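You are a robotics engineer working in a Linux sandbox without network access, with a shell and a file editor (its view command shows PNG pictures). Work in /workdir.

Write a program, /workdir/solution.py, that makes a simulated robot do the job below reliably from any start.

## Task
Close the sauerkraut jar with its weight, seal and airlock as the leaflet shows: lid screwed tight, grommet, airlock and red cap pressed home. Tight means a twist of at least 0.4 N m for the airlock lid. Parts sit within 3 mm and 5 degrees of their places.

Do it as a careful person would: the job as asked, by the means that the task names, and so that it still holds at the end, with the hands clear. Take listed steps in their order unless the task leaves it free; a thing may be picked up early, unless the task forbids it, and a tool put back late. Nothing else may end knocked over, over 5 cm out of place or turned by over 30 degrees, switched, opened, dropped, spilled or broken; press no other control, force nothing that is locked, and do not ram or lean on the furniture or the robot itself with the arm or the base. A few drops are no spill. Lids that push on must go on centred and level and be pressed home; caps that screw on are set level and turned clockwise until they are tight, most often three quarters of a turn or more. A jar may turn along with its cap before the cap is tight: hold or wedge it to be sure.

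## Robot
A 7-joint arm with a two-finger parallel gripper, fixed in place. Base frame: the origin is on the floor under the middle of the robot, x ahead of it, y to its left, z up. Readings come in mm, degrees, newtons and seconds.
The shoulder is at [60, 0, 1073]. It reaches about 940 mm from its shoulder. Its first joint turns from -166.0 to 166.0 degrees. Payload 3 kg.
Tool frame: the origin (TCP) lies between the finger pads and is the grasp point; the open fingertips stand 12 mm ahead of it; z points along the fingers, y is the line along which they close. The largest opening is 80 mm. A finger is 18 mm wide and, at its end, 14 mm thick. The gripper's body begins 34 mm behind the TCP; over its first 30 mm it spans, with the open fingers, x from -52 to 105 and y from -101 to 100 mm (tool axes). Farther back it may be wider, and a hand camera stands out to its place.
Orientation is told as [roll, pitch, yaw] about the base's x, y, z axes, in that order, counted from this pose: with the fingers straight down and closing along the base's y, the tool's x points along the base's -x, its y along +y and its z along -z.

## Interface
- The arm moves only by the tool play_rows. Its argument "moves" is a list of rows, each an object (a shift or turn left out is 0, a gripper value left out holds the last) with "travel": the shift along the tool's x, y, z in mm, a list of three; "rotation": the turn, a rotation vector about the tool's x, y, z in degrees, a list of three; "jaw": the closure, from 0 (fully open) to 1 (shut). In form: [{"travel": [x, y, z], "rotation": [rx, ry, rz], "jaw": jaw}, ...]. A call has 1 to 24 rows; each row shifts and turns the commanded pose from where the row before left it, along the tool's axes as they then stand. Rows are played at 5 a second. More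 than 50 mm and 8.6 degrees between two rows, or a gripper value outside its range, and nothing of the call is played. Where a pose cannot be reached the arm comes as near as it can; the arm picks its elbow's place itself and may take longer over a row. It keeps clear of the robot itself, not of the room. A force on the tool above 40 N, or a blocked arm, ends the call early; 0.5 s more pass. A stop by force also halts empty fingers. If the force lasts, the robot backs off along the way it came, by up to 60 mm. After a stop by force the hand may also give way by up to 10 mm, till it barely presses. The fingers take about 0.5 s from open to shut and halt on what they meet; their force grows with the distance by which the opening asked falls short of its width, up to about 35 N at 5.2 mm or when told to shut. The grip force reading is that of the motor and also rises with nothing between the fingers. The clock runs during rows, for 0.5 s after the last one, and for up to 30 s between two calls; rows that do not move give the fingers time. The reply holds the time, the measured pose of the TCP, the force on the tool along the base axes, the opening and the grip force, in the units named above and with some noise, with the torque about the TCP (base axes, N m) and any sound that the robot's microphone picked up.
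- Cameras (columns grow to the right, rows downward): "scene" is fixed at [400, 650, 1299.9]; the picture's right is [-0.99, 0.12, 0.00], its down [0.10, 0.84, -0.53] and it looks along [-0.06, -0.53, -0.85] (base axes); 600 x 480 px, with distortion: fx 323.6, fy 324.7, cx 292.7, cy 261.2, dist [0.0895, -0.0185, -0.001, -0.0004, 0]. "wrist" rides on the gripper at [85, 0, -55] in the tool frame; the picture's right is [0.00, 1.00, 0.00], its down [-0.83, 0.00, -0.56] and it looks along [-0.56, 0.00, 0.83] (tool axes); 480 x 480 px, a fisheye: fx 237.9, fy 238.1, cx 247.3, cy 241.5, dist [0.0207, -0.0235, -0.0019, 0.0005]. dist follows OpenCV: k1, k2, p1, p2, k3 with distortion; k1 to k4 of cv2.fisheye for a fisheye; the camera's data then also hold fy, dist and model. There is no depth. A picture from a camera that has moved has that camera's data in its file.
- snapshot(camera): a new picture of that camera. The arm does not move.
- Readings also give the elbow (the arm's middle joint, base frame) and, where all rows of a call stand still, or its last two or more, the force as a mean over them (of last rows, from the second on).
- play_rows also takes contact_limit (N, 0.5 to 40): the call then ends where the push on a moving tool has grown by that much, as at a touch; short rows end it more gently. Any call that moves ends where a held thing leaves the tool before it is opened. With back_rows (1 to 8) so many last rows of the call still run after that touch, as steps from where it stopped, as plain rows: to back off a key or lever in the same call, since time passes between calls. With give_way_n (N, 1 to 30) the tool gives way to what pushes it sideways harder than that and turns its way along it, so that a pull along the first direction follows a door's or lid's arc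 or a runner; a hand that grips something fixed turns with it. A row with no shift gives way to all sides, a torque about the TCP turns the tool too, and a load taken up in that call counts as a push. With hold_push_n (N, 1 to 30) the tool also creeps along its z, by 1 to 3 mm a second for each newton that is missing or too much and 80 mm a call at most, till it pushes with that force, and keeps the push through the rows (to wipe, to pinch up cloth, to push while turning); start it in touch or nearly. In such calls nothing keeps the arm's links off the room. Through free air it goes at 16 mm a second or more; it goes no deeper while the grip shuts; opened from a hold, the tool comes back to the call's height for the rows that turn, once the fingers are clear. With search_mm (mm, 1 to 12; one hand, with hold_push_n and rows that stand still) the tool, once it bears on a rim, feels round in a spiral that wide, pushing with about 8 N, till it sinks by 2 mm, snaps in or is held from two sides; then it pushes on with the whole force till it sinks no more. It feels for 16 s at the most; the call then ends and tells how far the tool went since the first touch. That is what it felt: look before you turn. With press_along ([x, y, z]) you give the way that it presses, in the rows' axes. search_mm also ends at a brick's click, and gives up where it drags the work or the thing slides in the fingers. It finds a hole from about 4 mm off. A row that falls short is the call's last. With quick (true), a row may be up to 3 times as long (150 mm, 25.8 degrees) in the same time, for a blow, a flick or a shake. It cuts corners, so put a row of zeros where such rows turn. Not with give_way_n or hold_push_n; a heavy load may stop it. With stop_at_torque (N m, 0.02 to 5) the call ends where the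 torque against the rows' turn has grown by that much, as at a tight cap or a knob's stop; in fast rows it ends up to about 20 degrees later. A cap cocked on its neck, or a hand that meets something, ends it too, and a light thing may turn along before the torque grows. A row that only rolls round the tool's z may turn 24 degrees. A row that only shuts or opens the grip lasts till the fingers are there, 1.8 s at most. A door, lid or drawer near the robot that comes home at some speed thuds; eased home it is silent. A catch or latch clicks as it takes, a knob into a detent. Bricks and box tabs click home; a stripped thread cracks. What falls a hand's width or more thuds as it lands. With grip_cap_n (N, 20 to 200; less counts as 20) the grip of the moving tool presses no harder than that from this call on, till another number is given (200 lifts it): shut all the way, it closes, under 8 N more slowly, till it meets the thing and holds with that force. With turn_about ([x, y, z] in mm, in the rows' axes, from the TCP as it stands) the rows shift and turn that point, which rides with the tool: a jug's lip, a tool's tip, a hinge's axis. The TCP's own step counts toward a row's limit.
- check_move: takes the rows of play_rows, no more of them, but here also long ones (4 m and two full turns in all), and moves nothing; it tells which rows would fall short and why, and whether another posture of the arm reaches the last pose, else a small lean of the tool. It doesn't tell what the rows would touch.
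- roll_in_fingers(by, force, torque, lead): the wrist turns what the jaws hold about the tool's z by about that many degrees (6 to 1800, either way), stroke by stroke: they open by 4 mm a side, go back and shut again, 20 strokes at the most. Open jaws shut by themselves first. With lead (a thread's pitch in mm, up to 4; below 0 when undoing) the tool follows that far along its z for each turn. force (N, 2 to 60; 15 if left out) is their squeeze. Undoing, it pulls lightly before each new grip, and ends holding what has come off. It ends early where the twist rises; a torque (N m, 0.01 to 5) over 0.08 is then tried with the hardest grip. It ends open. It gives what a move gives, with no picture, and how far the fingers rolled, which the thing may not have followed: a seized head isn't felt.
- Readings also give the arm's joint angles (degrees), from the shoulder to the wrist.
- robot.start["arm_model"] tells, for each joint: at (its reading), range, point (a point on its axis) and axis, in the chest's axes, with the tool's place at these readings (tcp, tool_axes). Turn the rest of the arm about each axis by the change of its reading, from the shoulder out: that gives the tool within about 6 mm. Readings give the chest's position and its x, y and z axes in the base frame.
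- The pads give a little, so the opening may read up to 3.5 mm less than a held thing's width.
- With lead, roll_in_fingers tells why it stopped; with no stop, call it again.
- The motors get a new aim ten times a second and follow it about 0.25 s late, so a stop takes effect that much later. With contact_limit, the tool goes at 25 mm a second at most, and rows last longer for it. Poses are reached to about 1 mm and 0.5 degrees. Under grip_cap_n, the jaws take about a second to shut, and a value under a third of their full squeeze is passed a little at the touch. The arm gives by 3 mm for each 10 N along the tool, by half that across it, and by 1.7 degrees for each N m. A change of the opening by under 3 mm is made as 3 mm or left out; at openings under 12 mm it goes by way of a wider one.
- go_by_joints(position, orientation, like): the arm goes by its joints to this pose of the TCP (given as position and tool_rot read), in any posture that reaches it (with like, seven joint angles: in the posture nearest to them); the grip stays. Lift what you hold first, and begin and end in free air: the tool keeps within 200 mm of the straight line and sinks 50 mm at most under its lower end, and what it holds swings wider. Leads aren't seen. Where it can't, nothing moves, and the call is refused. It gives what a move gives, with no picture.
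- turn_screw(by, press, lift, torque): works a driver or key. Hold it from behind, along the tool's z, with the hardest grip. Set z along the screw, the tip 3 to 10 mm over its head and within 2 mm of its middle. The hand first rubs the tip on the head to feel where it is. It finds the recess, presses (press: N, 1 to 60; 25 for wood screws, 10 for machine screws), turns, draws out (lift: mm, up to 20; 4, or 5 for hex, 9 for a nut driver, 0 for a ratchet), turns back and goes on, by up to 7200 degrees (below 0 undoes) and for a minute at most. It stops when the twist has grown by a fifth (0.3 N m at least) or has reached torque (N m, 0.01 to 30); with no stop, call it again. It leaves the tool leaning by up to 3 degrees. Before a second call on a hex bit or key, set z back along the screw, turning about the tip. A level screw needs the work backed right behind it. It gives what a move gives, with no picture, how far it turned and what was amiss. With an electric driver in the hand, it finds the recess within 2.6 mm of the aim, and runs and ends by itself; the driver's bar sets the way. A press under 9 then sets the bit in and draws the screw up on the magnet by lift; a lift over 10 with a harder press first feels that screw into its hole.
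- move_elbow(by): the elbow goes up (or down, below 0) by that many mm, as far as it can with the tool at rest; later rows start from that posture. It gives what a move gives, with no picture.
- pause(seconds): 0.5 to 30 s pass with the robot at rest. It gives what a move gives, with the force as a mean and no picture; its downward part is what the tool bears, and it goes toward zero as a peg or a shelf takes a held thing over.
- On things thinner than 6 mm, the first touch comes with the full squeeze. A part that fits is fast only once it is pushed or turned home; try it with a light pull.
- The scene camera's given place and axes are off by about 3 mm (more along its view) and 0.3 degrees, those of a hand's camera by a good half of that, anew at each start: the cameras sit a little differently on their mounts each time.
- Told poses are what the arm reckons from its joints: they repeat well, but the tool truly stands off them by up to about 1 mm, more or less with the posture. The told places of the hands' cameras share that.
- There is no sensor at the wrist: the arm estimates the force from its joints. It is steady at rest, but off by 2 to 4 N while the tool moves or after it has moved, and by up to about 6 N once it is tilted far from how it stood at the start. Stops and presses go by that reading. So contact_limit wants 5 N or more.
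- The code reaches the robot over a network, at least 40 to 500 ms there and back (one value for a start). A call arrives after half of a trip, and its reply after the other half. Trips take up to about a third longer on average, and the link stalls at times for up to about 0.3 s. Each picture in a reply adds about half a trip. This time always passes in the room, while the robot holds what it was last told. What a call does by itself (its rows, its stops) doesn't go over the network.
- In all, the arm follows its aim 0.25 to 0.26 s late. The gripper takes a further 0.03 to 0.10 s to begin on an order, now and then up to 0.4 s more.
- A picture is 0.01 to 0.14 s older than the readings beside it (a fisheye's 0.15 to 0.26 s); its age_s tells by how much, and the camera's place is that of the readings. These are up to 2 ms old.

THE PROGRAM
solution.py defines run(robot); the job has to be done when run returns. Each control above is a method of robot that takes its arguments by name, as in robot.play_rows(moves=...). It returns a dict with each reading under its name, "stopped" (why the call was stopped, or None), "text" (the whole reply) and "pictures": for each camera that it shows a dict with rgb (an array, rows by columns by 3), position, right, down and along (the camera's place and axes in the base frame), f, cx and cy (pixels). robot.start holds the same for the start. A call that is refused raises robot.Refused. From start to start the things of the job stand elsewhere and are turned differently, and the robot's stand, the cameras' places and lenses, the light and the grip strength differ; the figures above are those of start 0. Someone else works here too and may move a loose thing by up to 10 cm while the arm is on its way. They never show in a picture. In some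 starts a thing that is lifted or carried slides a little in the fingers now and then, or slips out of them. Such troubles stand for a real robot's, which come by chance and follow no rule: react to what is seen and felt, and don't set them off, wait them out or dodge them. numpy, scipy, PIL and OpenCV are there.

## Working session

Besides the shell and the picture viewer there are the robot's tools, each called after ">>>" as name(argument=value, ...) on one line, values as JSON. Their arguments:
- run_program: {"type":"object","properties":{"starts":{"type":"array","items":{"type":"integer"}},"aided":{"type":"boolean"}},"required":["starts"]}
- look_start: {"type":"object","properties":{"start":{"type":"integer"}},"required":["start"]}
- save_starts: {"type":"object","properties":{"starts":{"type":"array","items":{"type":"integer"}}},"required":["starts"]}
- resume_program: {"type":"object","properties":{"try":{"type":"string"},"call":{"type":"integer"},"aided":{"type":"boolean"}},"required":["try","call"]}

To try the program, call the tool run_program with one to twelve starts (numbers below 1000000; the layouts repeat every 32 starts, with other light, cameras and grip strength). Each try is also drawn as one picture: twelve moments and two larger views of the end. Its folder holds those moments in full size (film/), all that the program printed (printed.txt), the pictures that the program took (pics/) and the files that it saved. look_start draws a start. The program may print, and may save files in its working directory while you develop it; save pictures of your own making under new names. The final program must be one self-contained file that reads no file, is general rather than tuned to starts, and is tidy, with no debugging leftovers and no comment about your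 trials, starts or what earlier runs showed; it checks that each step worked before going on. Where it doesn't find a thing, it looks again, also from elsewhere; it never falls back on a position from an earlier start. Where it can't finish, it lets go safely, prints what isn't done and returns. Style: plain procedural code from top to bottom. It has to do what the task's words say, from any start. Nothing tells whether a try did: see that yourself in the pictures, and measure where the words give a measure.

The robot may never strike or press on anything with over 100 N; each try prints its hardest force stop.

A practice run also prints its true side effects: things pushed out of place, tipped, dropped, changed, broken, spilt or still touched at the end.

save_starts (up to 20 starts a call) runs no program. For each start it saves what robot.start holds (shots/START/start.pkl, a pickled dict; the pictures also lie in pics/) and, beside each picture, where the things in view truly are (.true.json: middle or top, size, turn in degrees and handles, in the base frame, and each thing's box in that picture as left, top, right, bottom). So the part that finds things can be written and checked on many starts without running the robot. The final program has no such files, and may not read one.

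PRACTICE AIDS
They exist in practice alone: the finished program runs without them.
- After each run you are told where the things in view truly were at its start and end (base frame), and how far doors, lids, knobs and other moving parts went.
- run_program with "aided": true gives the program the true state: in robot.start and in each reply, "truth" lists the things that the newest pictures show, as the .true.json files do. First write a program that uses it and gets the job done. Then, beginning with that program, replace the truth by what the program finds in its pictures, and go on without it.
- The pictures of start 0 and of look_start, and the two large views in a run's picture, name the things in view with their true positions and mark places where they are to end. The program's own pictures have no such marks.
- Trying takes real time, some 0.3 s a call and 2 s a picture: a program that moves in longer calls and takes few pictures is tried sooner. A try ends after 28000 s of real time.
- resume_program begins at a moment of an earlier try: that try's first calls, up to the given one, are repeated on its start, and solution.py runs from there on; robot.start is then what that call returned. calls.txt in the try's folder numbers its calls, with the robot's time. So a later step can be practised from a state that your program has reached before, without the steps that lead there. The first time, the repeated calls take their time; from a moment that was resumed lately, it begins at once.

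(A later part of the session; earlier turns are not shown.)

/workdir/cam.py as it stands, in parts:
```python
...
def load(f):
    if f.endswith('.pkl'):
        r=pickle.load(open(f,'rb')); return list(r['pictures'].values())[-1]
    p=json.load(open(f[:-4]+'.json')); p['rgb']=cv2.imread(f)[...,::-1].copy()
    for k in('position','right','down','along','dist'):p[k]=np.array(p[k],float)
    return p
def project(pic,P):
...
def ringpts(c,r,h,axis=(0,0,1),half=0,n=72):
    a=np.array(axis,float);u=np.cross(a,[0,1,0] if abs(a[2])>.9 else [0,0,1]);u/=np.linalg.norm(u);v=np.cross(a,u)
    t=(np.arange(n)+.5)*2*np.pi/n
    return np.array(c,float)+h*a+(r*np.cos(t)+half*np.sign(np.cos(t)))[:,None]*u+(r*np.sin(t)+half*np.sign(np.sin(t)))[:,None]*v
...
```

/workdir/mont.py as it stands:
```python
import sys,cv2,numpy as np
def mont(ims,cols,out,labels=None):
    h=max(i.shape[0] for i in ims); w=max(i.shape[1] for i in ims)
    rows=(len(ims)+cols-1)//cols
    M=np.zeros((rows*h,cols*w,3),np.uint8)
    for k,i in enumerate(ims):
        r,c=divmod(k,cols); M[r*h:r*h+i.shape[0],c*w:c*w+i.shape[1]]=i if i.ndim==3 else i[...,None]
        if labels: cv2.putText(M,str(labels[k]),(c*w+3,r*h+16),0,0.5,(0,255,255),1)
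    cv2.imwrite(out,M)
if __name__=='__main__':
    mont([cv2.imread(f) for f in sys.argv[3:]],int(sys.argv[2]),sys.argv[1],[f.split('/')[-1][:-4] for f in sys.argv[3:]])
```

View /workdir/tmp/a.png

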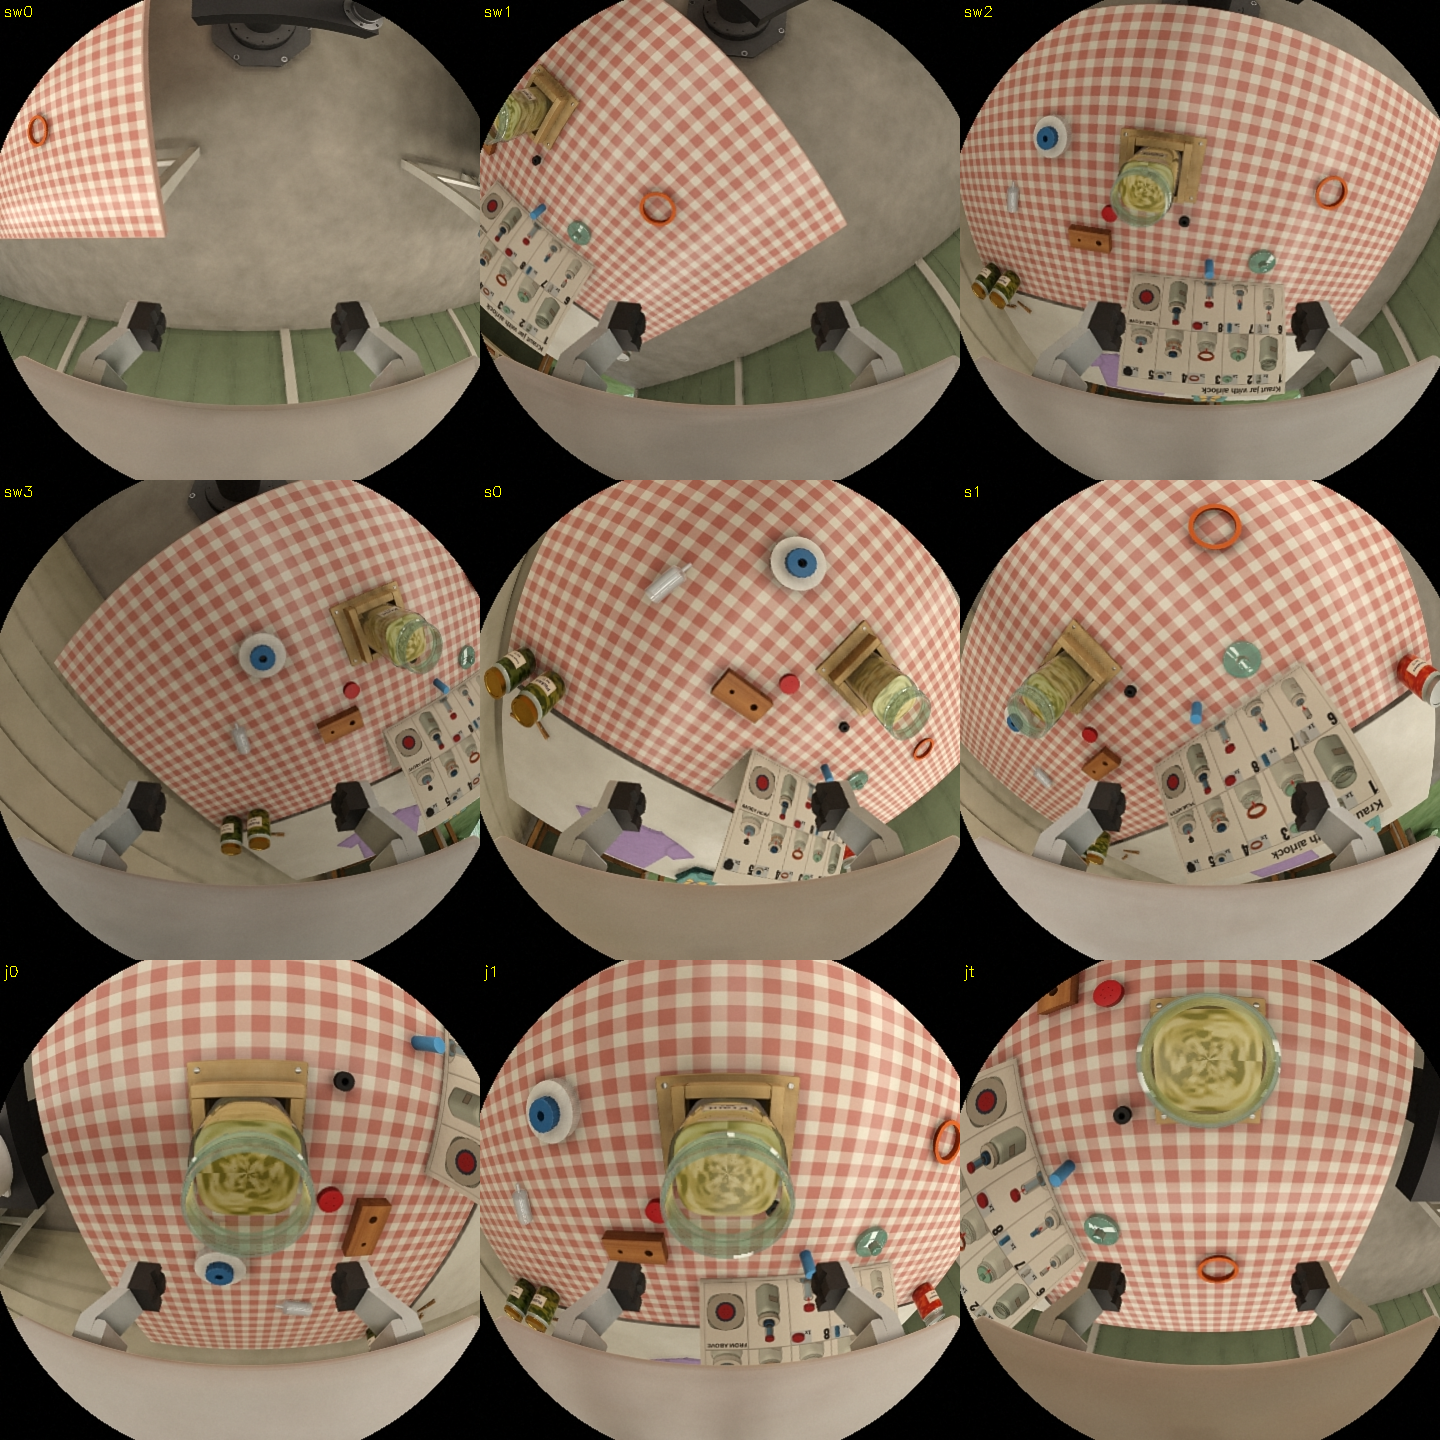

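>>> run_program(starts=[112,113,114,115,116,117,118,119,120,121], aided=true)

```text
start 112: the program ran to its end; ended at 39 s after 23 calls; force stops 0; side effects: none; picture: runs/016_start112/film.png
truly, at the start (base frame, mm): glass pickling weight middle [746.0, 169.0, 758.0], turned -142.0 degrees; jar seal middle [732.0, 295.0, 746.0], turned 164.0 degrees; airlock float middle [829.0, 308.0, 765.0], turned 165.0 degrees; airlock lid middle [591.0, -74.0, 758.0], turned -105.0 degrees; rubber grommet middle [864.0, -23.0, 749.0], turned 175.0 degrees; airlock body middle [790.0, 57.0, 757.0], turned -152.0 degrees; airlock cap middle [587.0, 346.0, 746.0], turned -95.0 degrees; sauerkraut jar middle [595.0, 100.0, 832.0], turned -90.0 degrees
truly, at the end (base frame, mm): glass pickling weight middle [746.0, 169.0, 758.0], turned -142.0 degrees; jar seal middle [732.0, 295.0, 746.0], turned 164.0 degrees; airlock float middle [829.0, 308.0, 765.0], turned 165.0 degrees; airlock lid middle [591.0, -74.0, 758.0], turned -105.0 degrees; rubber grommet middle [864.0, -23.0, 749.0], turned 175.0 degrees; airlock body middle [790.0, 57.0, 757.0], turned -152.0 degrees; airlock cap middle [587.0, 346.0, 746.0], turned -95.0 degrees; sauerkraut jar middle [595.0, 100.0, 832.0], turned -90.0 degrees; drying block middle [795.0, -60.0, 752.0], turned -90.0 degrees; airlock leaflet middle [975.0, 244.0, 873.0], turned -92.0 degrees

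start 113: the program ran to its end; ended at 41 s after 23 calls; force stops 0; side effects: none; picture: runs/016_start113/film.png
truly, at the start (base frame, mm): glass pickling weight middle [439.0, 172.0, 758.0], turned -64.0 degrees; jar seal middle [805.0, 74.0, 746.0], turned -26.0 degrees; airlock float middle [744.0, 222.0, 765.0], turned 72.0 degrees; airlock lid middle [550.0, -82.0, 758.0], turned -69.0 degrees; rubber grommet middle [835.0, -172.0, 749.0], turned 87.0 degrees; airlock body middle [683.0, 50.0, 757.0], turned 93.0 degrees; airlock cap middle [526.0, 265.0, 746.0], turned 164.0 degrees; sauerkraut jar middle [595.0, 100.0, 832.0], turned -90.0 degrees
truly, at the end (base frame, mm): glass pickling weight middle [439.0, 172.0, 758.0], turned -64.0 degrees; jar seal middle [805.0, 74.0, 746.0], turned -26.0 degrees; airlock float middle [744.0, 222.0, 765.0], turned 72.0 degrees; airlock lid middle [550.0, -82.0, 758.0], turned -69.0 degrees; rubber grommet middle [835.0, -172.0, 749.0], turned 87.0 degrees; airlock body middle [683.0, 50.0, 757.0], turned 93.0 degrees; airlock cap middle [526.0, 265.0, 746.0], turned 164.0 degrees; sauerkraut jar middle [595.0, 100.0, 832.0], turned -90.0 degrees; drying block middle [795.0, -60.0, 752.0], turned -90.0 degrees; airlock leaflet middle [977.0, 242.0, 873.0], turned -91.0 degrees

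start 114: the program ran to its end; ended at 38 s after 24 calls; force stops 0; side effects: none; picture: runs/016_start114/film.png
truly, at the start (base frame, mm): glass pickling weight middle [441.0, 93.0, 758.0], turned 73.0 degrees; jar seal middle [762.0, 302.0, 746.0], turned 95.0 degrees; airlock float middle [570.0, 226.0, 765.0], turned -22.0 degrees; airlock lid middle [816.0, 30.0, 758.0], turned 171.0 degrees; rubber grommet middle [770.0, 172.0, 749.0], turned -23.0 degrees; airlock body middle [689.0, -230.0, 757.0], turned -138.0 degrees; airlock cap middle [799.0, 205.0, 746.0], turned 90.0 degrees; sauerkraut jar middle [645.0, 0.0, 832.0], turned -90.0 degrees
truly, at the end (base frame, mm): glass pickling weight middle [441.0, 93.0, 758.0], turned 73.0 degrees; jar seal middle [762.0, 302.0, 746.0], turned 95.0 degrees; airlock float middle [570.0, 226.0, 765.0], turned -22.0 degrees; airlock lid middle [816.0, 30.0, 758.0], turned 171.0 degrees; rubber grommet middle [770.0, 172.0, 749.0], turned -23.0 degrees; airlock body middle [689.0, -230.0, 757.0], turned -138.0 degrees; airlock cap middle [799.0, 205.0, 746.0], turned 90.0 degrees; sauerkraut jar middle [645.0, 0.0, 832.0], turned -90.0 degrees; drying block middle [845.0, -160.0, 752.0], turned -90.0 degrees; airlock leaflet middle [1022.0, 108.0, 873.0], turned -86.0 degrees

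start 115: the program ran to its end; ended at 35 s after 23 calls; force stops 0; side effects: none; picture: runs/016_start115/film.png
truly, at the start (base frame, mm): glass pickling weight middle [559.0, 218.0, 758.0], turned 52.0 degrees; jar seal middle [764.0, 55.0, 746.0], turned -17.0 degrees; airlock float middle [769.0, 256.0, 765.0], turned 38.0 degrees; airlock lid middle [533.0, -171.0, 758.0], turned 26.0 degrees; rubber grommet middle [801.0, 92.0, 750.0], turned 78.0 degrees; airlock body middle [732.0, 159.0, 757.0], turned -23.0 degrees; airlock cap middle [653.0, 301.0, 746.0], turned -121.0 degrees
truly, at the end (base frame, mm): glass pickling weight middle [559.0, 218.0, 758.0], turned 52.0 degrees; jar seal middle [764.0, 55.0, 746.0], turned -17.0 degrees; airlock float middle [769.0, 256.0, 765.0], turned 38.0 degrees; airlock lid middle [533.0, -171.0, 758.0], turned 26.0 degrees; rubber grommet middle [801.0, 92.0, 750.0], turned 78.0 degrees; airlock body middle [732.0, 159.0, 757.0], turned -23.0 degrees; airlock cap middle [653.0, 301.0, 746.0], turned -121.0 degrees; sauerkraut jar middle [595.0, 50.0, 832.0], turned -90.0 degrees; drying block middle [795.0, -110.0, 752.0], turned -90.0 degrees; airlock leaflet middle [968.0, 245.0, 873.0], turned -91.0 degrees

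start 116: the program ran to its end; ended at 38 s after 23 calls; force stops 0; side effects: none; picture: runs/016_start116/film.png
truly, at the start (base frame, mm): glass pickling weight middle [588.0, 478.0, 758.0], turned -117.0 degrees; jar seal middle [649.0, 355.0, 746.0], turned 44.0 degrees; airlock float middle [492.0, 372.0, 765.0], turned 58.0 degrees; airlock lid middle [591.0, -43.0, 758.0], turned 130.0 degrees; rubber grommet middle [739.0, 77.0, 749.0], turned -50.0 degrees; airlock body middle [784.0, 243.0, 757.0], turned 41.0 degrees; airlock cap middle [804.0, 335.0, 746.0], turned 67.0 degrees; sauerkraut jar middle [595.0, 150.0, 832.0], turned -90.0 degrees
truly, at the end (base frame, mm): glass pickling weight middle [588.0, 478.0, 758.0], turned -117.0 degrees; jar seal middle [649.0, 355.0, 746.0], turned 44.0 degrees; airlock float middle [492.0, 372.0, 765.0], turned 58.0 degrees; airlock lid middle [591.0, -43.0, 758.0], turned 130.0 degrees; rubber grommet middle [739.0, 77.0, 749.0], turned -50.0 degrees; airlock body middle [784.0, 243.0, 757.0], turned 41.0 degrees; airlock cap middle [804.0, 335.0, 746.0], turned 67.0 degrees; sauerkraut jar middle [595.0, 150.0, 832.0], turned -90.0 degrees; drying block middle [795.0, -10.0, 752.0], turned -90.0 degrees; airlock leaflet middle [961.0, 305.0, 873.0], turned -90.0 degrees

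start 117: the program ran to its end; ended at 44 s after 23 calls; force stops 0; side effects: none; picture: runs/016_start117/film.png
truly, at the start (base frame, mm): glass pickling weight middle [449.0, 325.0, 758.0], turned 180.0 degrees; jar seal middle [624.0, 446.0, 746.0], turned 25.0 degrees; airlock float middle [708.0, 198.0, 765.0], turned -23.0 degrees; airlock lid middle [594.0, -12.0, 758.0], turned -123.0 degrees; rubber grommet middle [852.0, 45.0, 749.0], turned 10.0 degrees; airlock body middle [786.0, 241.0, 757.0], turned -131.0 degrees; airlock cap middle [744.0, 327.0, 746.0], turned -101.0 degrees
truly, at the end (base frame, mm): glass pickling weight middle [449.0, 325.0, 758.0], turned 180.0 degrees; jar seal middle [624.0, 446.0, 746.0], turned 25.0 degrees; airlock float middle [708.0, 198.0, 765.0], turned -23.0 degrees; airlock lid middle [594.0, -12.0, 758.0], turned -123.0 degrees; airlock body middle [786.0, 241.0, 757.0], turned -131.0 degrees; airlock cap middle [744.0, 327.0, 746.0], turned -101.0 degrees; sauerkraut jar middle [595.0, 200.0, 832.0], turned -90.0 degrees; drying block middle [795.0, 40.0, 752.0], turned -90.0 degrees; airlock leaflet middle [978.0, 318.0, 873.0], turned -87.0 degrees

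start 118: the program ran to its end; ended at 43 s after 23 calls; force stops 0; side effects: none; picture: runs/016_start118/film.png
truly, at the start (base frame, mm): glass pickling weight middle [557.0, 347.0, 758.0], turned -41.0 degrees; jar seal middle [723.0, 251.0, 746.0], turned 177.0 degrees; airlock float middle [530.0, 267.0, 765.0], turned 92.0 degrees; airlock lid middle [729.0, 109.0, 758.0], turned 1.0 degrees; rubber grommet middle [750.0, 305.0, 749.0], turned 177.0 degrees; airlock body middle [903.0, 19.0, 757.0], turned 50.0 degrees; airlock cap middle [722.0, 415.0, 746.0], turned -130.0 degrees
truly, at the end (base frame, mm): glass pickling weight middle [557.0, 347.0, 758.0], turned -41.0 degrees; jar seal middle [723.0, 251.0, 746.0], turned 177.0 degrees; airlock float middle [530.0, 267.0, 765.0], turned 92.0 degrees; airlock lid middle [729.0, 109.0, 758.0], turned 1.0 degrees; rubber grommet middle [750.0, 305.0, 749.0], turned 177.0 degrees; airlock body middle [903.0, 19.0, 757.0], turned 50.0 degrees; airlock cap middle [722.0, 415.0, 746.0], turned -130.0 degrees; sauerkraut jar middle [595.0, 150.0, 832.0], turned -90.0 degrees; airlock leaflet middle [915.0, 383.0, 873.0], turned -85.0 degrees; drying block middle [795.0, -10.0, 752.0], turned -90.0 degrees

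start 119: the program ran to its end; ended at 34 s after 23 calls; force stops 0; side effects: none; picture: runs/016_start119/film.png
truly, at the start (base frame, mm): glass pickling weight middle [589.0, 603.0, 758.0], turned 117.0 degrees; jar seal middle [293.0, 605.0, 746.0], turned 87.0 degrees; airlock float middle [391.0, 668.0, 765.0], turned 10.0 degrees; airlock lid middle [638.0, 272.0, 758.0], turned 57.0 degrees; rubber grommet middle [643.0, 548.0, 749.0], turned -152.0 degrees; airlock body middle [632.0, 451.0, 757.0], turned -60.0 degrees; airlock cap middle [232.0, 396.0, 746.0], turned 6.0 degrees; sauerkraut jar middle [491.0, 421.0, 832.0], turned -45.0 degrees
truly, at the end (base frame, mm): glass pickling weight middle [589.0, 603.0, 758.0], turned 117.0 degrees; jar seal middle [293.0, 605.0, 746.0], turned 87.0 degrees; airlock float middle [391.0, 668.0, 765.0], turned 10.0 degrees; airlock lid middle [638.0, 272.0, 758.0], turned 57.0 degrees; rubber grommet middle [643.0, 548.0, 749.0], turned -152.0 degrees; airlock body middle [632.0, 451.0, 757.0], turned -60.0 degrees; airlock cap middle [232.0, 396.0, 746.0], turned 6.0 degrees; sauerkraut jar middle [491.0, 421.0, 832.0], turned -45.0 degrees; drying block middle [746.0, 449.0, 752.0], turned -45.0 degrees; airlock leaflet middle [632.0, 813.0, 873.0], turned -49.0 degrees

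start 120: the program ran to its end; ended at 39 s after 23 calls; force stops 0; side effects: none; picture: runs/016_start120/film.png
truly, at the start (base frame, mm): glass pickling weight middle [738.0, 353.0, 758.0], turned 55.0 degrees; jar seal middle [524.0, 267.0, 746.0], turned 103.0 degrees; airlock float middle [656.0, 360.0, 765.0], turned 68.0 degrees; airlock lid middle [765.0, 103.0, 758.0], turned 178.0 degrees; rubber grommet middle [660.0, -57.0, 749.0], turned 81.0 degrees; airlock body middle [717.0, -9.0, 757.0], turned 122.0 degrees; airlock cap middle [774.0, 247.0, 746.0], turned -3.0 degrees; sauerkraut jar middle [595.0, 100.0, 832.0], turned -90.0 degrees
truly, at the end (base frame, mm): glass pickling weight middle [738.0, 353.0, 758.0], turned 55.0 degrees; jar seal middle [524.0, 267.0, 746.0], turned 103.0 degrees; airlock float middle [656.0, 360.0, 765.0], turned 68.0 degrees; airlock lid middle [765.0, 103.0, 758.0], turned 178.0 degrees; rubber grommet middle [660.0, -57.0, 749.0], turned 81.0 degrees; airlock body middle [717.0, -9.0, 757.0], turned 122.0 degrees; airlock cap middle [774.0, 247.0, 746.0], turned -3.0 degrees; sauerkraut jar middle [595.0, 100.0, 832.0], turned -90.0 degrees; drying block middle [795.0, -60.0, 752.0], turned -90.0 degrees; airlock leaflet middle [974.0, 273.0, 873.0], turned -93.0 degrees

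start 121: the program ran to its end; ended at 39 s after 23 calls; force stops 0; side effects: none; picture: runs/016_start121/film.png
truly, at the start (base frame, mm): glass pickling weight middle [753.0, 128.0, 758.0], turned -148.0 degrees; jar seal middle [769.0, 302.0, 746.0], turned -37.0 degrees; airlock float middle [438.0, 403.0, 765.0], turned -112.0 degrees; airlock lid middle [648.0, -199.0, 758.0], turned 179.0 degrees; rubber grommet middle [602.0, -101.0, 749.0], turned 123.0 degrees; airlock body middle [692.0, -31.0, 757.0], turned 74.0 degrees; airlock cap middle [655.0, 339.0, 746.0], turned 56.0 degrees; sauerkraut jar middle [595.0, 100.0, 832.0], turned -90.0 degrees
truly, at the end (base frame, mm): glass pickling weight middle [753.0, 128.0, 758.0], turned -148.0 degrees; jar seal middle [769.0, 302.0, 746.0], turned -37.0 degrees; airlock float middle [438.0, 403.0, 765.0], turned -112.0 degrees; airlock lid middle [648.0, -199.0, 758.0], turned 179.0 degrees; rubber grommet middle [602.0, -101.0, 749.0], turned 123.0 degrees; airlock body middle [692.0, -31.0, 757.0], turned 74.0 degrees; airlock cap middle [655.0, 339.0, 746.0], turned 56.0 degrees; sauerkraut jar middle [595.0, 100.0, 832.0], turned -90.0 degrees; drying block middle [795.0, -60.0, 752.0], turned -90.0 degrees; airlock leaflet middle [976.0, 205.0, 873.0], turned -93.0 degrees
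```

>>> run_program(starts=[122,123,124,125,126,127,128,129,130,131], aided=true)

```text
start 122: the program ran to its end; ended at 38 s after 23 calls; force stops 0; side effects: none; picture: runs/017_start122/film.png
truly, at the start (base frame, mm): glass pickling weight middle [440.0, 160.0, 758.0], turned 167.0 degrees; jar seal middle [754.0, 223.0, 746.0], turned 80.0 degrees; airlock float middle [658.0, 210.0, 765.0], turned 80.0 degrees; airlock lid middle [549.0, -131.0, 758.0], turned 157.0 degrees; rubber grommet middle [731.0, -46.0, 749.0], turned -78.0 degrees; airlock body middle [704.0, -206.0, 757.0], turned 63.0 degrees; airlock cap middle [627.0, 373.0, 746.0], turned 11.0 degrees; sauerkraut jar middle [595.0, 50.0, 832.0], turned -90.0 degrees
truly, at the end (base frame, mm): glass pickling weight middle [440.0, 160.0, 758.0], turned 167.0 degrees; jar seal middle [754.0, 223.0, 746.0], turned 80.0 degrees; airlock float middle [658.0, 210.0, 765.0], turned 80.0 degrees; airlock lid middle [549.0, -131.0, 758.0], turned 157.0 degrees; rubber grommet middle [731.0, -46.0, 749.0], turned -78.0 degrees; airlock cap middle [627.0, 373.0, 746.0], turned 11.0 degrees; sauerkraut jar middle [595.0, 50.0, 832.0], turned -90.0 degrees; airlock leaflet middle [929.0, 204.0, 873.0], turned -89.0 degrees; drying block middle [795.0, -110.0, 752.0], turned -90.0 degrees

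start 123: the program ran to its end; ended at 39 s after 23 calls; force stops 0; side effects: none; picture: runs/017_start123/film.png
truly, at the start (base frame, mm): glass pickling weight middle [679.0, 290.0, 758.0], turned 38.0 degrees; jar seal middle [430.0, 354.0, 746.0], turned -173.0 degrees; airlock float middle [520.0, 218.0, 765.0], turned -102.0 degrees; airlock lid middle [520.0, -67.0, 758.0], turned 37.0 degrees; rubber grommet middle [777.0, 127.0, 749.0], turned 173.0 degrees; airlock body middle [636.0, -158.0, 757.0], turned 61.0 degrees; airlock cap middle [726.0, 61.0, 746.0], turned -139.0 degrees; sauerkraut jar middle [595.0, 100.0, 832.0], turned -90.0 degrees
truly, at the end (base frame, mm): glass pickling weight middle [679.0, 290.0, 758.0], turned 38.0 degrees; jar seal middle [430.0, 354.0, 746.0], turned -173.0 degrees; airlock float middle [520.0, 218.0, 765.0], turned -102.0 degrees; airlock lid middle [520.0, -67.0, 758.0], turned 37.0 degrees; rubber grommet middle [777.0, 127.0, 749.0], turned 173.0 degrees; airlock body middle [636.0, -158.0, 757.0], turned 61.0 degrees; airlock cap middle [726.0, 61.0, 746.0], turned -139.0 degrees; sauerkraut jar middle [595.0, 100.0, 832.0], turned -90.0 degrees; airlock leaflet middle [930.0, 296.0, 873.0], turned -93.0 degrees; drying block middle [795.0, -60.0, 752.0], turned -90.0 degrees

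start 124: the program ran to its end; ended at 38 s after 23 calls; force stops 0; side effects: none; picture: runs/017_start124/film.png
truly, at the start (base frame, mm): glass pickling weight middle [802.0, 235.0, 758.0], turned 98.0 degrees; jar seal middle [751.0, 80.0, 746.0], turned -132.0 degrees; airlock float middle [457.0, 376.0, 765.0], turned 81.0 degrees; airlock lid middle [554.0, -92.0, 758.0], turned -14.0 degrees; rubber grommet middle [721.0, 169.0, 749.0], turned -170.0 degrees; airlock body middle [659.0, -76.0, 757.0], turned -84.0 degrees; airlock cap middle [684.0, 351.0, 746.0], turned 68.0 degrees; sauerkraut jar middle [595.0, 100.0, 832.0], turned -90.0 degrees
truly, at the end (base frame, mm): glass pickling weight middle [802.0, 235.0, 758.0], turned 98.0 degrees; jar seal middle [751.0, 80.0, 746.0], turned -132.0 degrees; airlock float middle [457.0, 376.0, 765.0], turned 81.0 degrees; airlock lid middle [554.0, -92.0, 758.0], turned -14.0 degrees; rubber grommet middle [721.0, 169.0, 749.0], turned -170.0 degrees; airlock body middle [659.0, -76.0, 757.0], turned -84.0 degrees; airlock cap middle [684.0, 351.0, 746.0], turned 68.0 degrees; sauerkraut jar middle [595.0, 100.0, 832.0], turned -90.0 degrees; drying block middle [795.0, -60.0, 752.0], turned -90.0 degrees; airlock leaflet middle [970.0, 210.0, 873.0], turned -86.0 degrees

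start 125: the program ran to its end; ended at 41 s after 23 calls; force stops 0; side effects: none; picture: runs/017_start125/film.png
truly, at the start (base frame, mm): glass pickling weight middle [411.0, 282.0, 758.0], turned 19.0 degrees; jar seal middle [649.0, 547.0, 746.0], turned 145.0 degrees; airlock float middle [474.0, 588.0, 765.0], turned 172.0 degrees; airlock lid middle [664.0, 296.0, 758.0], turned 61.0 degrees; rubber grommet middle [565.0, 620.0, 749.0], turned -129.0 degrees; airlock body middle [684.0, 426.0, 757.0], turned 139.0 degrees; airlock cap middle [357.0, 631.0, 746.0], turned -139.0 degrees
truly, at the end (base frame, mm): glass pickling weight middle [411.0, 282.0, 758.0], turned 19.0 degrees; jar seal middle [649.0, 547.0, 746.0], turned 145.0 degrees; airlock float middle [474.0, 588.0, 765.0], turned 172.0 degrees; airlock lid middle [664.0, 296.0, 758.0], turned 61.0 degrees; rubber grommet middle [565.0, 620.0, 749.0], turned -129.0 degrees; airlock body middle [684.0, 426.0, 757.0], turned 139.0 degrees; airlock cap middle [357.0, 631.0, 746.0], turned -139.0 degrees; sauerkraut jar middle [491.0, 421.0, 832.0], turned -45.0 degrees; drying block middle [746.0, 449.0, 752.0], turned -45.0 degrees; airlock leaflet middle [654.0, 797.0, 873.0], turned -46.0 degrees

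start 126: the program ran to its end; ended at 36 s after 23 calls; force stops 0; side effects: none; picture: runs/017_start126/film.png
truly, at the start (base frame, mm): glass pickling weight middle [518.0, 275.0, 758.0], turned -101.0 degrees; jar seal middle [762.0, 173.0, 746.0], turned 40.0 degrees; airlock float middle [475.0, 368.0, 765.0], turned 21.0 degrees; airlock lid middle [646.0, -77.0, 758.0], turned -107.0 degrees; rubber grommet middle [746.0, -125.0, 749.0], turned -140.0 degrees; airlock body middle [755.0, 39.0, 757.0], turned -176.0 degrees; airlock cap middle [818.0, 433.0, 746.0], turned -175.0 degrees; sauerkraut jar middle [595.0, 100.0, 832.0], turned -90.0 degrees
truly, at the end (base frame, mm): glass pickling weight middle [518.0, 275.0, 758.0], turned -101.0 degrees; jar seal middle [762.0, 173.0, 746.0], turned 40.0 degrees; airlock float middle [475.0, 368.0, 765.0], turned 21.0 degrees; airlock lid middle [646.0, -77.0, 758.0], turned -107.0 degrees; airlock body middle [755.0, 39.0, 757.0], turned -176.0 degrees; airlock cap middle [818.0, 433.0, 746.0], turned -175.0 degrees; sauerkraut jar middle [595.0, 100.0, 832.0], turned -90.0 degrees; drying block middle [795.0, -60.0, 752.0], turned -90.0 degrees; airlock leaflet middle [960.0, 138.0, 873.0], turned -85.0 degrees

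start 127: the program ran to its end; ended at 39 s after 24 calls; force stops 0; side effects: none; picture: runs/017_start127/film.png
truly, at the start (base frame, mm): glass pickling weight middle [539.0, -297.0, 758.0], turned -145.0 degrees; jar seal middle [597.0, 0.0, 746.0], turned -55.0 degrees; airlock float middle [583.0, 88.0, 765.0], turned 120.0 degrees; airlock lid middle [700.0, -354.0, 758.0], turned 91.0 degrees; rubber grommet middle [873.0, -37.0, 749.0], turned 166.0 degrees; airlock body middle [798.0, -53.0, 757.0], turned 41.0 degrees; airlock cap middle [746.0, 175.0, 746.0], turned -156.0 degrees; sauerkraut jar middle [645.0, -150.0, 832.0], turned -90.0 degrees
truly, at the end (base frame, mm): glass pickling weight middle [539.0, -297.0, 758.0], turned -145.0 degrees; jar seal middle [597.0, 0.0, 746.0], turned -55.0 degrees; airlock float middle [583.0, 88.0, 765.0], turned 120.0 degrees; airlock lid middle [700.0, -354.0, 758.0], turned 91.0 degrees; rubber grommet middle [873.0, -37.0, 749.0], turned 166.0 degrees; airlock body middle [798.0, -53.0, 757.0], turned 41.0 degrees; airlock cap middle [746.0, 175.0, 746.0], turned -156.0 degrees; sauerkraut jar middle [645.0, -150.0, 832.0], turned -90.0 degrees; drying block middle [845.0, -310.0, 752.0], turned -90.0 degrees; airlock leaflet middle [1013.0, 29.0, 873.0], turned -87.0 degrees

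start 128: the program ran to its end; ended at 41 s after 23 calls; force stops 0; side effects: none; picture: runs/017_start128/film.png
truly, at the start (base frame, mm): glass pickling weight middle [829.0, 188.0, 758.0], turned -85.0 degrees; jar seal middle [760.0, 427.0, 746.0], turned -129.0 degrees; airlock float middle [666.0, 476.0, 765.0], turned 8.0 degrees; airlock lid middle [648.0, -45.0, 758.0], turned -5.0 degrees; rubber grommet middle [722.0, 192.0, 749.0], turned -58.0 degrees; airlock body middle [736.0, 291.0, 760.0], turned 50.0 degrees; airlock cap middle [408.0, 347.0, 746.0], turned -100.0 degrees; sauerkraut jar middle [645.0, 200.0, 832.0], turned -90.0 degrees
truly, at the end (base frame, mm): glass pickling weight middle [829.0, 188.0, 758.0], turned -85.0 degrees; jar seal middle [760.0, 427.0, 746.0], turned -129.0 degrees; airlock float middle [666.0, 476.0, 765.0], turned 8.0 degrees; airlock lid middle [648.0, -45.0, 758.0], turned -5.0 degrees; rubber grommet middle [722.0, 192.0, 749.0], turned -58.0 degrees; airlock body middle [736.0, 291.0, 760.0], turned 50.0 degrees; airlock cap middle [408.0, 347.0, 746.0], turned -100.0 degrees; sauerkraut jar middle [645.0, 200.0, 832.0], turned -90.0 degrees; drying block middle [845.0, 40.0, 752.0], turned -90.0 degrees; airlock leaflet middle [987.0, 400.0, 873.0], turned -88.0 degrees

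start 129: the program ran to its end; ended at 35 s after 23 calls; force stops 0; side effects: none; picture: runs/017_start129/film.png
truly, at the start (base frame, mm): glass pickling weight middle [825.0, 250.0, 758.0], turned 95.0 degrees; jar seal middle [581.0, 276.0, 746.0], turned -163.0 degrees; airlock float middle [668.0, 277.0, 765.0], turned -47.0 degrees; airlock lid middle [773.0, -181.0, 758.0], turned -28.0 degrees; rubber grommet middle [811.0, 101.0, 749.0], turned -80.0 degrees; airlock body middle [872.0, 2.0, 757.0], turned -74.0 degrees; airlock cap middle [662.0, 135.0, 746.0], turned -172.0 degrees
truly, at the end (base frame, mm): glass pickling weight middle [825.0, 250.0, 758.0], turned 95.0 degrees; jar seal middle [581.0, 276.0, 746.0], turned -163.0 degrees; airlock float middle [668.0, 277.0, 765.0], turned -47.0 degrees; airlock lid middle [773.0, -181.0, 758.0], turned -28.0 degrees; rubber grommet middle [811.0, 101.0, 749.0], turned -80.0 degrees; airlock body middle [872.0, 2.0, 757.0], turned -74.0 degrees; airlock cap middle [662.0, 135.0, 746.0], turned -172.0 degrees; sauerkraut jar middle [695.0, 0.0, 832.0], turned -90.0 degrees; drying block middle [895.0, -160.0, 752.0], turned -90.0 degrees; airlock leaflet middle [1048.0, 219.0, 873.0], turned -88.0 degrees

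start 130: the program ran to its end; ended at 40 s after 23 calls; force stops 0; side effects: none; picture: runs/017_start130/film.png
truly, at the start (base frame, mm): glass pickling weight middle [234.0, 489.0, 758.0], turned -85.0 degrees; jar seal middle [651.0, 554.0, 746.0], turned -59.0 degrees; airlock float middle [390.0, 312.0, 765.0], turned 95.0 degrees; airlock lid middle [868.0, 325.0, 758.0], turned -138.0 degrees; rubber grommet middle [601.0, 581.0, 750.0], turned -46.0 degrees; airlock body middle [653.0, 304.0, 757.0], turned 114.0 degrees; airlock cap middle [291.0, 630.0, 746.0], turned 75.0 degrees
truly, at the end (base frame, mm): glass pickling weight middle [234.0, 489.0, 758.0], turned -85.0 degrees; jar seal middle [651.0, 554.0, 746.0], turned -59.0 degrees; airlock float middle [390.0, 312.0, 765.0], turned 95.0 degrees; airlock lid middle [868.0, 325.0, 758.0], turned -138.0 degrees; rubber grommet middle [601.0, 581.0, 750.0], turned -46.0 degrees; airlock body middle [653.0, 304.0, 757.0], turned 114.0 degrees; airlock cap middle [291.0, 630.0, 746.0], turned 75.0 degrees; sauerkraut jar middle [491.0, 421.0, 832.0], turned -45.0 degrees; airlock leaflet middle [456.0, 780.0, 873.0], turned -37.0 degrees; drying block middle [746.0, 449.0, 752.0], turned -45.0 degrees

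start 131: the program ran to its end; ended at 34 s after 23 calls; force stops 0; side effects: none; picture: runs/017_start131/film.png
truly, at the start (base frame, mm): glass pickling weight middle [712.0, 412.0, 758.0], turned -155.0 degrees; jar seal middle [479.0, 425.0, 746.0], turned -128.0 degrees; airlock float middle [826.0, 107.0, 765.0], turned -133.0 degrees; airlock lid middle [644.0, -5.0, 758.0], turned -128.0 degrees; rubber grommet middle [813.0, -104.0, 749.0], turned -8.0 degrees; airlock body middle [801.0, 20.0, 757.0], turned 55.0 degrees; airlock cap middle [491.0, 277.0, 746.0], turned -122.0 degrees
truly, at the end (base frame, mm): glass pickling weight middle [712.0, 412.0, 758.0], turned -155.0 degrees; jar seal middle [479.0, 425.0, 746.0], turned -128.0 degrees; airlock float middle [826.0, 107.0, 765.0], turned -133.0 degrees; airlock lid middle [644.0, -5.0, 758.0], turned -128.0 degrees; rubber grommet middle [813.0, -104.0, 749.0], turned -8.0 degrees; airlock body middle [801.0, 20.0, 757.0], turned 55.0 degrees; airlock cap middle [491.0, 277.0, 746.0], turned -122.0 degrees; sauerkraut jar middle [695.0, 150.0, 832.0], turned -90.0 degrees; airlock leaflet middle [1002.0, 345.0, 873.0], turned -81.0 degrees; drying block middle [895.0, -10.0, 752.0], turned -90.0 degrees
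```

```bash
cd /workdir
cat > data.py <<'E'
import glob,pickle,numpy as np,cv2
from cam import *
DIRS={int(d.split('start')[1]):d for d in glob.glob('runs/01[567]_start1*')}
VIEWS='sw0 sw1 sw2 sw3 s0 s1 j0 j1 j2 j3 jt'.split()
def shot(s,v): return pickle.load(open(f'{DIRS[s]}/{v}.pkl','rb'))
def pic(s,v): return shot(s,v)['pictures']['wrist']
def T(s): return pickle.load(open(f'{DIRS[s]}/T.pkl','rb'))
E
python - <<'E'
from data import *
from mont import mont
mont([cv2.resize(pic(s,'j1')['rgb'][:400,:,::-1],None,fx=.5,fy=.5,interpolation=cv2.INTER_AREA) for s in range(100,132)],8,'tmp/a.png',list(range(100,132)))
E
```

```text
(no output)
```

View /workdir/tmp/a.png

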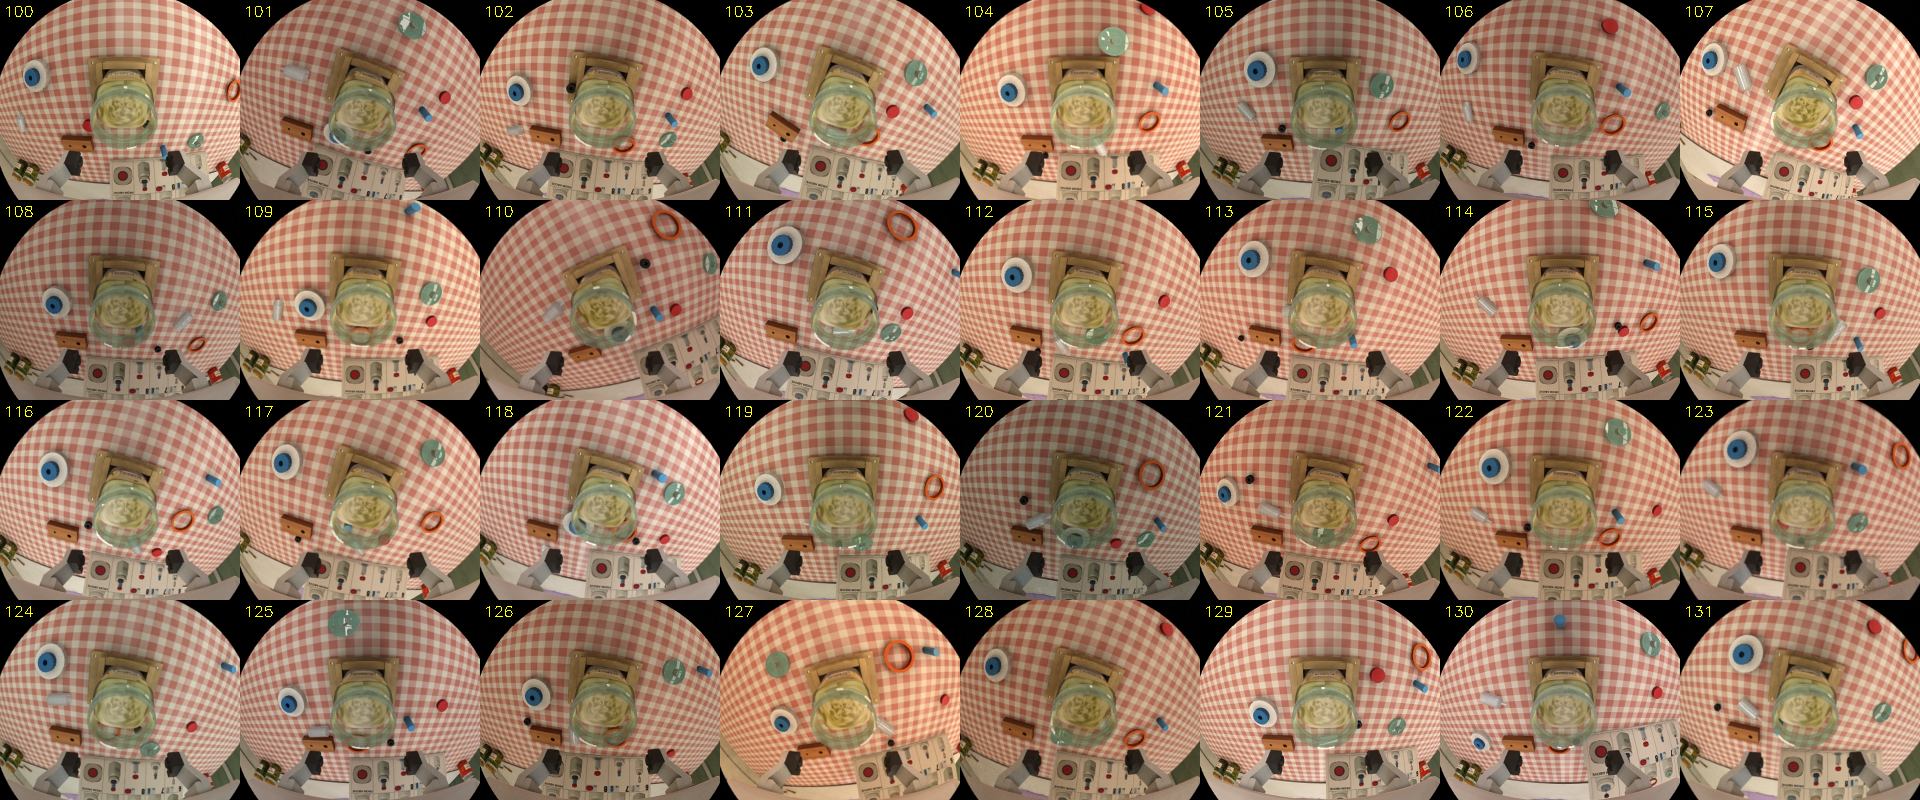

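```bash
cd /workdir && cat > stat1.py <<'E'
from data import *
import matplotlib
E
python -c "import matplotlib" 2>&1; python -c "import sklearn" 2>&1; cat > stat1.py <<'E'
from data import *
from mont import mont
def tones(rgb):
    logs=np.log(cv2.GaussianBlur(rgb.astype(np.float32),(0,0),0.7)+6)
    red=logs[...,0]-logs[...,1]
    k=np.ones((21,21),np.uint8)
    low,high=cv2.erode(red,k),cv2.dilate(red,k)
    chk=((high-low>0.2)&(high-low<0.65)&(rgb[...,0]>50)).astype(np.uint8)
    chk=cv2.erode(chk,k)>0
    cream=chk&(red<low+0.2*(high-low)); rd=chk&(red>low+0.8*(high-low))
    f=np.dstack([red,logs[...,2]-logs[...,1],logs[...,0]])
    return f,np.median(f[cream],0),np.median(f[rd],0),cream.sum()
if __name__=='__main__':
  np.set_printoptions(precision=2,suppress=True,linewidth=200)
  for s in range(100,132):
    o=[tones(pic(s,v)['rgb']) for v in VIEWS]
    c=np.array([x[1] for x in o]);r=np.array([x[2] for x in o])
    print(s,np.median(c,0),c.std(0),np.median(r-c,0),(r-c).std(0),min(x[3] for x in o))
E
python stat1.py
```

```text
Traceback (most recent call last):
  File "<string>", line 1, in <module>
    import matplotlib
ModuleNotFoundError: No module named 'matplotlib'
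Traceback (most recent call last):
  File "<string>", line 1, in <module>
    import sklearn
ModuleNotFoundError: No module named 'sklearn'
100 [ 0.09 -0.15  5.29] [0.01 0.01 0.1 ] [ 0.34 -0.03 -0.14] [0.02 0.01 0.01] 3770
101 [ 0.12 -0.14  5.25] [0.01 0.01 0.03] [ 0.35 -0.03 -0.15] [0.02 0.   0.01] 4798
102 [ 0.12 -0.17  5.3 ] [0.01 0.01 0.06] [ 0.35 -0.04 -0.15] [0.02 0.   0.01] 4986
103 [ 0.1  -0.16  5.47] [0.01 0.01 0.06] [ 0.33 -0.04 -0.14] [0.02 0.01 0.01] 4830
104 [ 0.15 -0.2   5.49] [0.02 0.01 0.05] [ 0.34 -0.04 -0.14] [0.02 0.   0.03] 4250
105 [ 0.1  -0.15  5.26] [0.01 0.01 0.04] [ 0.34 -0.03 -0.15] [0.02 0.   0.01] 3355
106 [ 0.12 -0.16  5.16] [0.01 0.01 0.07] [ 0.35 -0.04 -0.15] [0.02 0.   0.01] 4932
107 [ 0.12 -0.15  5.46] [0.02 0.01 0.06] [ 0.33 -0.03 -0.14] [0.01 0.   0.02] 4966
108 [ 0.1  -0.13  5.21] [0.01 0.01 0.07] [ 0.35 -0.03 -0.15] [0.02 0.   0.01] 4476
109 [ 0.13 -0.18  5.41] [0.01 0.01 0.04] [ 0.35 -0.04 -0.14] [0.02 0.   0.01] 5215
110 [ 0.15 -0.14  5.3 ] [0.01 0.   0.05] [ 0.33 -0.03 -0.14] [0.02 0.01 0.02] 288
111 [ 0.1  -0.12  5.37] [0.01 0.01 0.07] [ 0.35 -0.03 -0.15] [0.02 0.   0.01] 4386
112 [ 0.13 -0.18  5.4 ] [0.01 0.01 0.07] [ 0.35 -0.04 -0.14] [0.02 0.   0.01] 4851
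113 [ 0.15 -0.17  5.42] [0.01 0.01 0.07] [ 0.34 -0.04 -0.14] [0.01 0.   0.01] 4623
114 [ 0.14 -0.16  5.34] [0.01 0.01 0.06] [ 0.35 -0.04 -0.14] [0.02 0.01 0.01] 3705
115 [ 0.13 -0.17  5.42] [0.01 0.01 0.06] [ 0.34 -0.04 -0.14] [0.02 0.01 0.01] 4577
116 [ 0.08 -0.11  5.37] [0.01 0.01 0.08] [ 0.33 -0.02 -0.14] [0.01 0.   0.01] 4800
117 [ 0.12 -0.15  5.41] [0.01 0.01 0.05] [ 0.33 -0.03 -0.14] [0.02 0.   0.01] 4618
118 [ 0.09 -0.11  5.4 ] [0.01 0.01 0.08] [ 0.33 -0.03 -0.14] [0.02 0.01 0.01] 4362
119 [ 0.1  -0.18  5.33] [0.01 0.   0.03] [ 0.35 -0.05 -0.15] [0.02 0.   0.01] 5837
120 [ 0.06 -0.15  5.08] [0.01 0.01 0.06] [ 0.36 -0.04 -0.16] [0.02 0.   0.01] 4785
121 [ 0.17 -0.2   5.29] [0.01 0.01 0.07] [ 0.36 -0.04 -0.15] [0.02 0.   0.01] 4534
122 [ 0.15 -0.2   5.28] [0.01 0.01 0.08] [ 0.35 -0.05 -0.14] [0.02 0.   0.01] 4604
123 [ 0.15 -0.17  5.32] [0.01 0.01 0.05] [ 0.35 -0.04 -0.14] [0.02 0.   0.01] 4573
124 [ 0.06 -0.11  5.32] [0.01 0.01 0.07] [ 0.34 -0.03 -0.15] [0.02 0.   0.01] 4451
125 [ 0.09 -0.1   5.28] [0.01 0.   0.05] [ 0.35 -0.03 -0.15] [0.02 0.   0.01] 5867
126 [ 0.12 -0.18  5.23] [0.01 0.01 0.07] [ 0.35 -0.04 -0.15] [0.02 0.   0.01] 4705
127 [ 0.19 -0.23  5.47] [0.01 0.01 0.05] [ 0.33 -0.04 -0.13] [0.02 0.01 0.01] 2217
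128 [ 0.15 -0.21  5.24] [0.01 0.01 0.07] [ 0.35 -0.04 -0.15] [0.02 0.   0.01] 3567
129 [ 0.11 -0.13  5.38] [0.01 0.01 0.05] [ 0.34 -0.03 -0.15] [0.02 0.   0.01] 3015
130 [ 0.11 -0.11  5.29] [0.01 0.   0.07] [ 0.34 -0.02 -0.14] [0.02 0.   0.01] 5935
131 [ 0.11 -0.16  5.4 ] [0.01 0.01 0.06] [ 0.34 -0.04 -0.14] [0.03 0.   0.01] 2070
```

```bash
cd /workdir && cat > stat2.py <<'E'
from stat1 import *
SH={'weight':[(35,0,12)],'seal':[(41.5,10,13)],'lid':[(46.5,0,20)],'knob':[(24.5,20,37)],'grommet':[(7,0,10),(12,10,19)],'body':[(17,22,84)],'float':[(11,0,50)],'cap':[(20,0,13)],'kraut':[(30,120,126)],'block':[(20,22,24)]}
def mask(p,pieces,foot,axis):
    m=np.zeros((480,480),np.uint8)
    for r,a,b in pieces:
        uv=project(p,np.vstack([ringpts(foot,r,a,axis),ringpts(foot,r,b,axis)]))
        cv2.fillConvexPoly(m,cv2.convexHull((uv*16).astype(np.int32)),1,8,4)
    return m
D={}
for s in range(100,132):
    t,_=T(s)
    for v in VIEWS:
        p=pic(s,v);f,c,r,_=tones(p['rgb']);f=f-c
        jar=mask(p,[(62,0,176)],np.array([*t['jar']['centre'][:2],740]),(0,0,1))
        allm=jar.copy();ms={}
        for n in SH:
            k={'knob':'lid','kraut':'jar'}.get(n,n);foot=np.array([*t[k]['centre'][:2],740.]);ax=np.array([0,0,1.])
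            if n=='body':
                y=np.radians(t[k]['yaw']);ax=-np.array([np.cos(y),np.sin(y),0]);foot=np.array(t[k]['centre'])-42*ax
                m=mask(p,[(17,22,62)],foot,ax)
            else:m=mask(p,SH[n],foot,ax)
            if n=='seal':m&=1-mask(p,[(33,13,13.1)],foot,ax)
            if n=='lid':m&=1-cv2.dilate(mask(p,SH['knob'],foot,ax),np.ones((5,5)))
            if n=='knob':m&=1-mask(p,[(11,30,37)],foot,ax)
            if n!='kraut' and (m&jar).any():continue
            ys,xs=np.nonzero(m)
            if len(ys)==0 or ys.max()>290 or np.linalg.norm(foot-p['position'])>560 or np.hypot(xs-247,ys-241).max()>240:continue
            m=cv2.erode(m,np.ones((3,3)))>0
            D.setdefault(n,[]).append(f[m])
        uv=project(p,np.array([*t['jar']['centre'][:2],740])+np.stack(np.meshgrid(np.arange(-200,-100,3.),np.arange(-300,300,7.),[0.]),-1).reshape(-1,3)).astype(int)
        if v in('j1',):
            ok=(uv>0).all(1)&(uv[:,0]<480)&(uv[:,1]<290)&(np.hypot(uv[:,0]-247,uv[:,1]-241)<240);uv=uv[ok]
            D.setdefault('cloth',[]).append(f[uv[:,1],uv[:,0]])
np.set_printoptions(precision=2,suppress=True,linewidth=200)
rng=np.random.default_rng(0)
A=np.full((900,1700,3),255,np.uint8)
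col=dict(weight=(0,160,0),seal=(0,128,255),lid=(200,200,0),knob=(255,0,0),grommet=(0,0,0),body=(200,0,200),float=(255,150,100),cap=(0,0,255),kraut=(0,200,200),block=(30,60,120),cloth=(150,150,255))
for n,l in D.items():
    x=np.vstack(l);q=np.percentile(x,[5,25,50,75,95],axis=0)
    print(f'{n:8}',len(x),q[:,0],q[:,1],q[:,2])
    for a,b,c in x[rng.integers(len(x),size=2500)]:
        cv2.circle(A,(int(380+a*280),int(450-b*420)),1,col[n],-1);cv2.circle(A,(int(1230+a*280),int(150-c*280)),1,col[n],-1)
cv2.imwrite('tmp/a.png',A)
E
python stat2.py
```

```text
seal     35141 [0.37 0.58 0.66 0.7  0.74] [-0.73 -0.65 -0.57 -0.43 -0.17] [-0.24 -0.11 -0.06 -0.02  0.03]
kraut    740829 [-0.14 -0.04  0.01  0.03  0.05] [-0.7  -0.44 -0.28 -0.18 -0.11] [-0.62 -0.45 -0.32 -0.17 -0.02]
lid      132509 [-0.05 -0.04 -0.03 -0.02  0.09] [-0.02  0.03  0.04  0.04  0.05] [-0.44 -0.15 -0.07 -0.02  0.04]
knob     72573 [-0.71 -0.61 -0.5  -0.39 -0.11] [0.12 0.32 0.38 0.41 0.44] [-1.61 -1.35 -1.21 -1.   -0.4 ]
body     70888 [-0.09 -0.07 -0.06 -0.02  0.08] [0.02 0.06 0.08 0.09 0.11] [-0.32 -0.23 -0.16 -0.08  0.03]
cap      57345 [0.42 0.87 1.01 1.1  1.29] [-0.04  0.04  0.08  0.1   0.12] [-0.64 -0.21 -0.14 -0.09 -0.03]
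block    18895 [0.29 0.31 0.33 0.35 0.38] [-0.48 -0.44 -0.4  -0.36 -0.34] [-0.3  -0.25 -0.21 -0.18 -0.15]
weight   169373 [-0.34 -0.29 -0.25 -0.16 -0.04] [-0.07 -0.05 -0.03 -0.02  0.05] [-0.74 -0.65 -0.58 -0.46 -0.04]
grommet  19206 [-0.04 -0.01  0.03  0.13  0.3 ] [-0.12 -0.03  0.01  0.04  0.07] [-2.44 -1.79 -1.55 -1.34 -0.5 ]
float    42178 [-0.63 -0.53 -0.44 -0.27 -0.01] [0.12 0.26 0.31 0.33 0.36] [-1.4  -1.16 -0.89 -0.71 -0.36]
cloth    72283 [-0.02  0.08  0.15  0.27  0.4 ] [-0.05 -0.02 -0.01  0.    0.02] [-0.34 -0.19 -0.1  -0.01  0.08]
```

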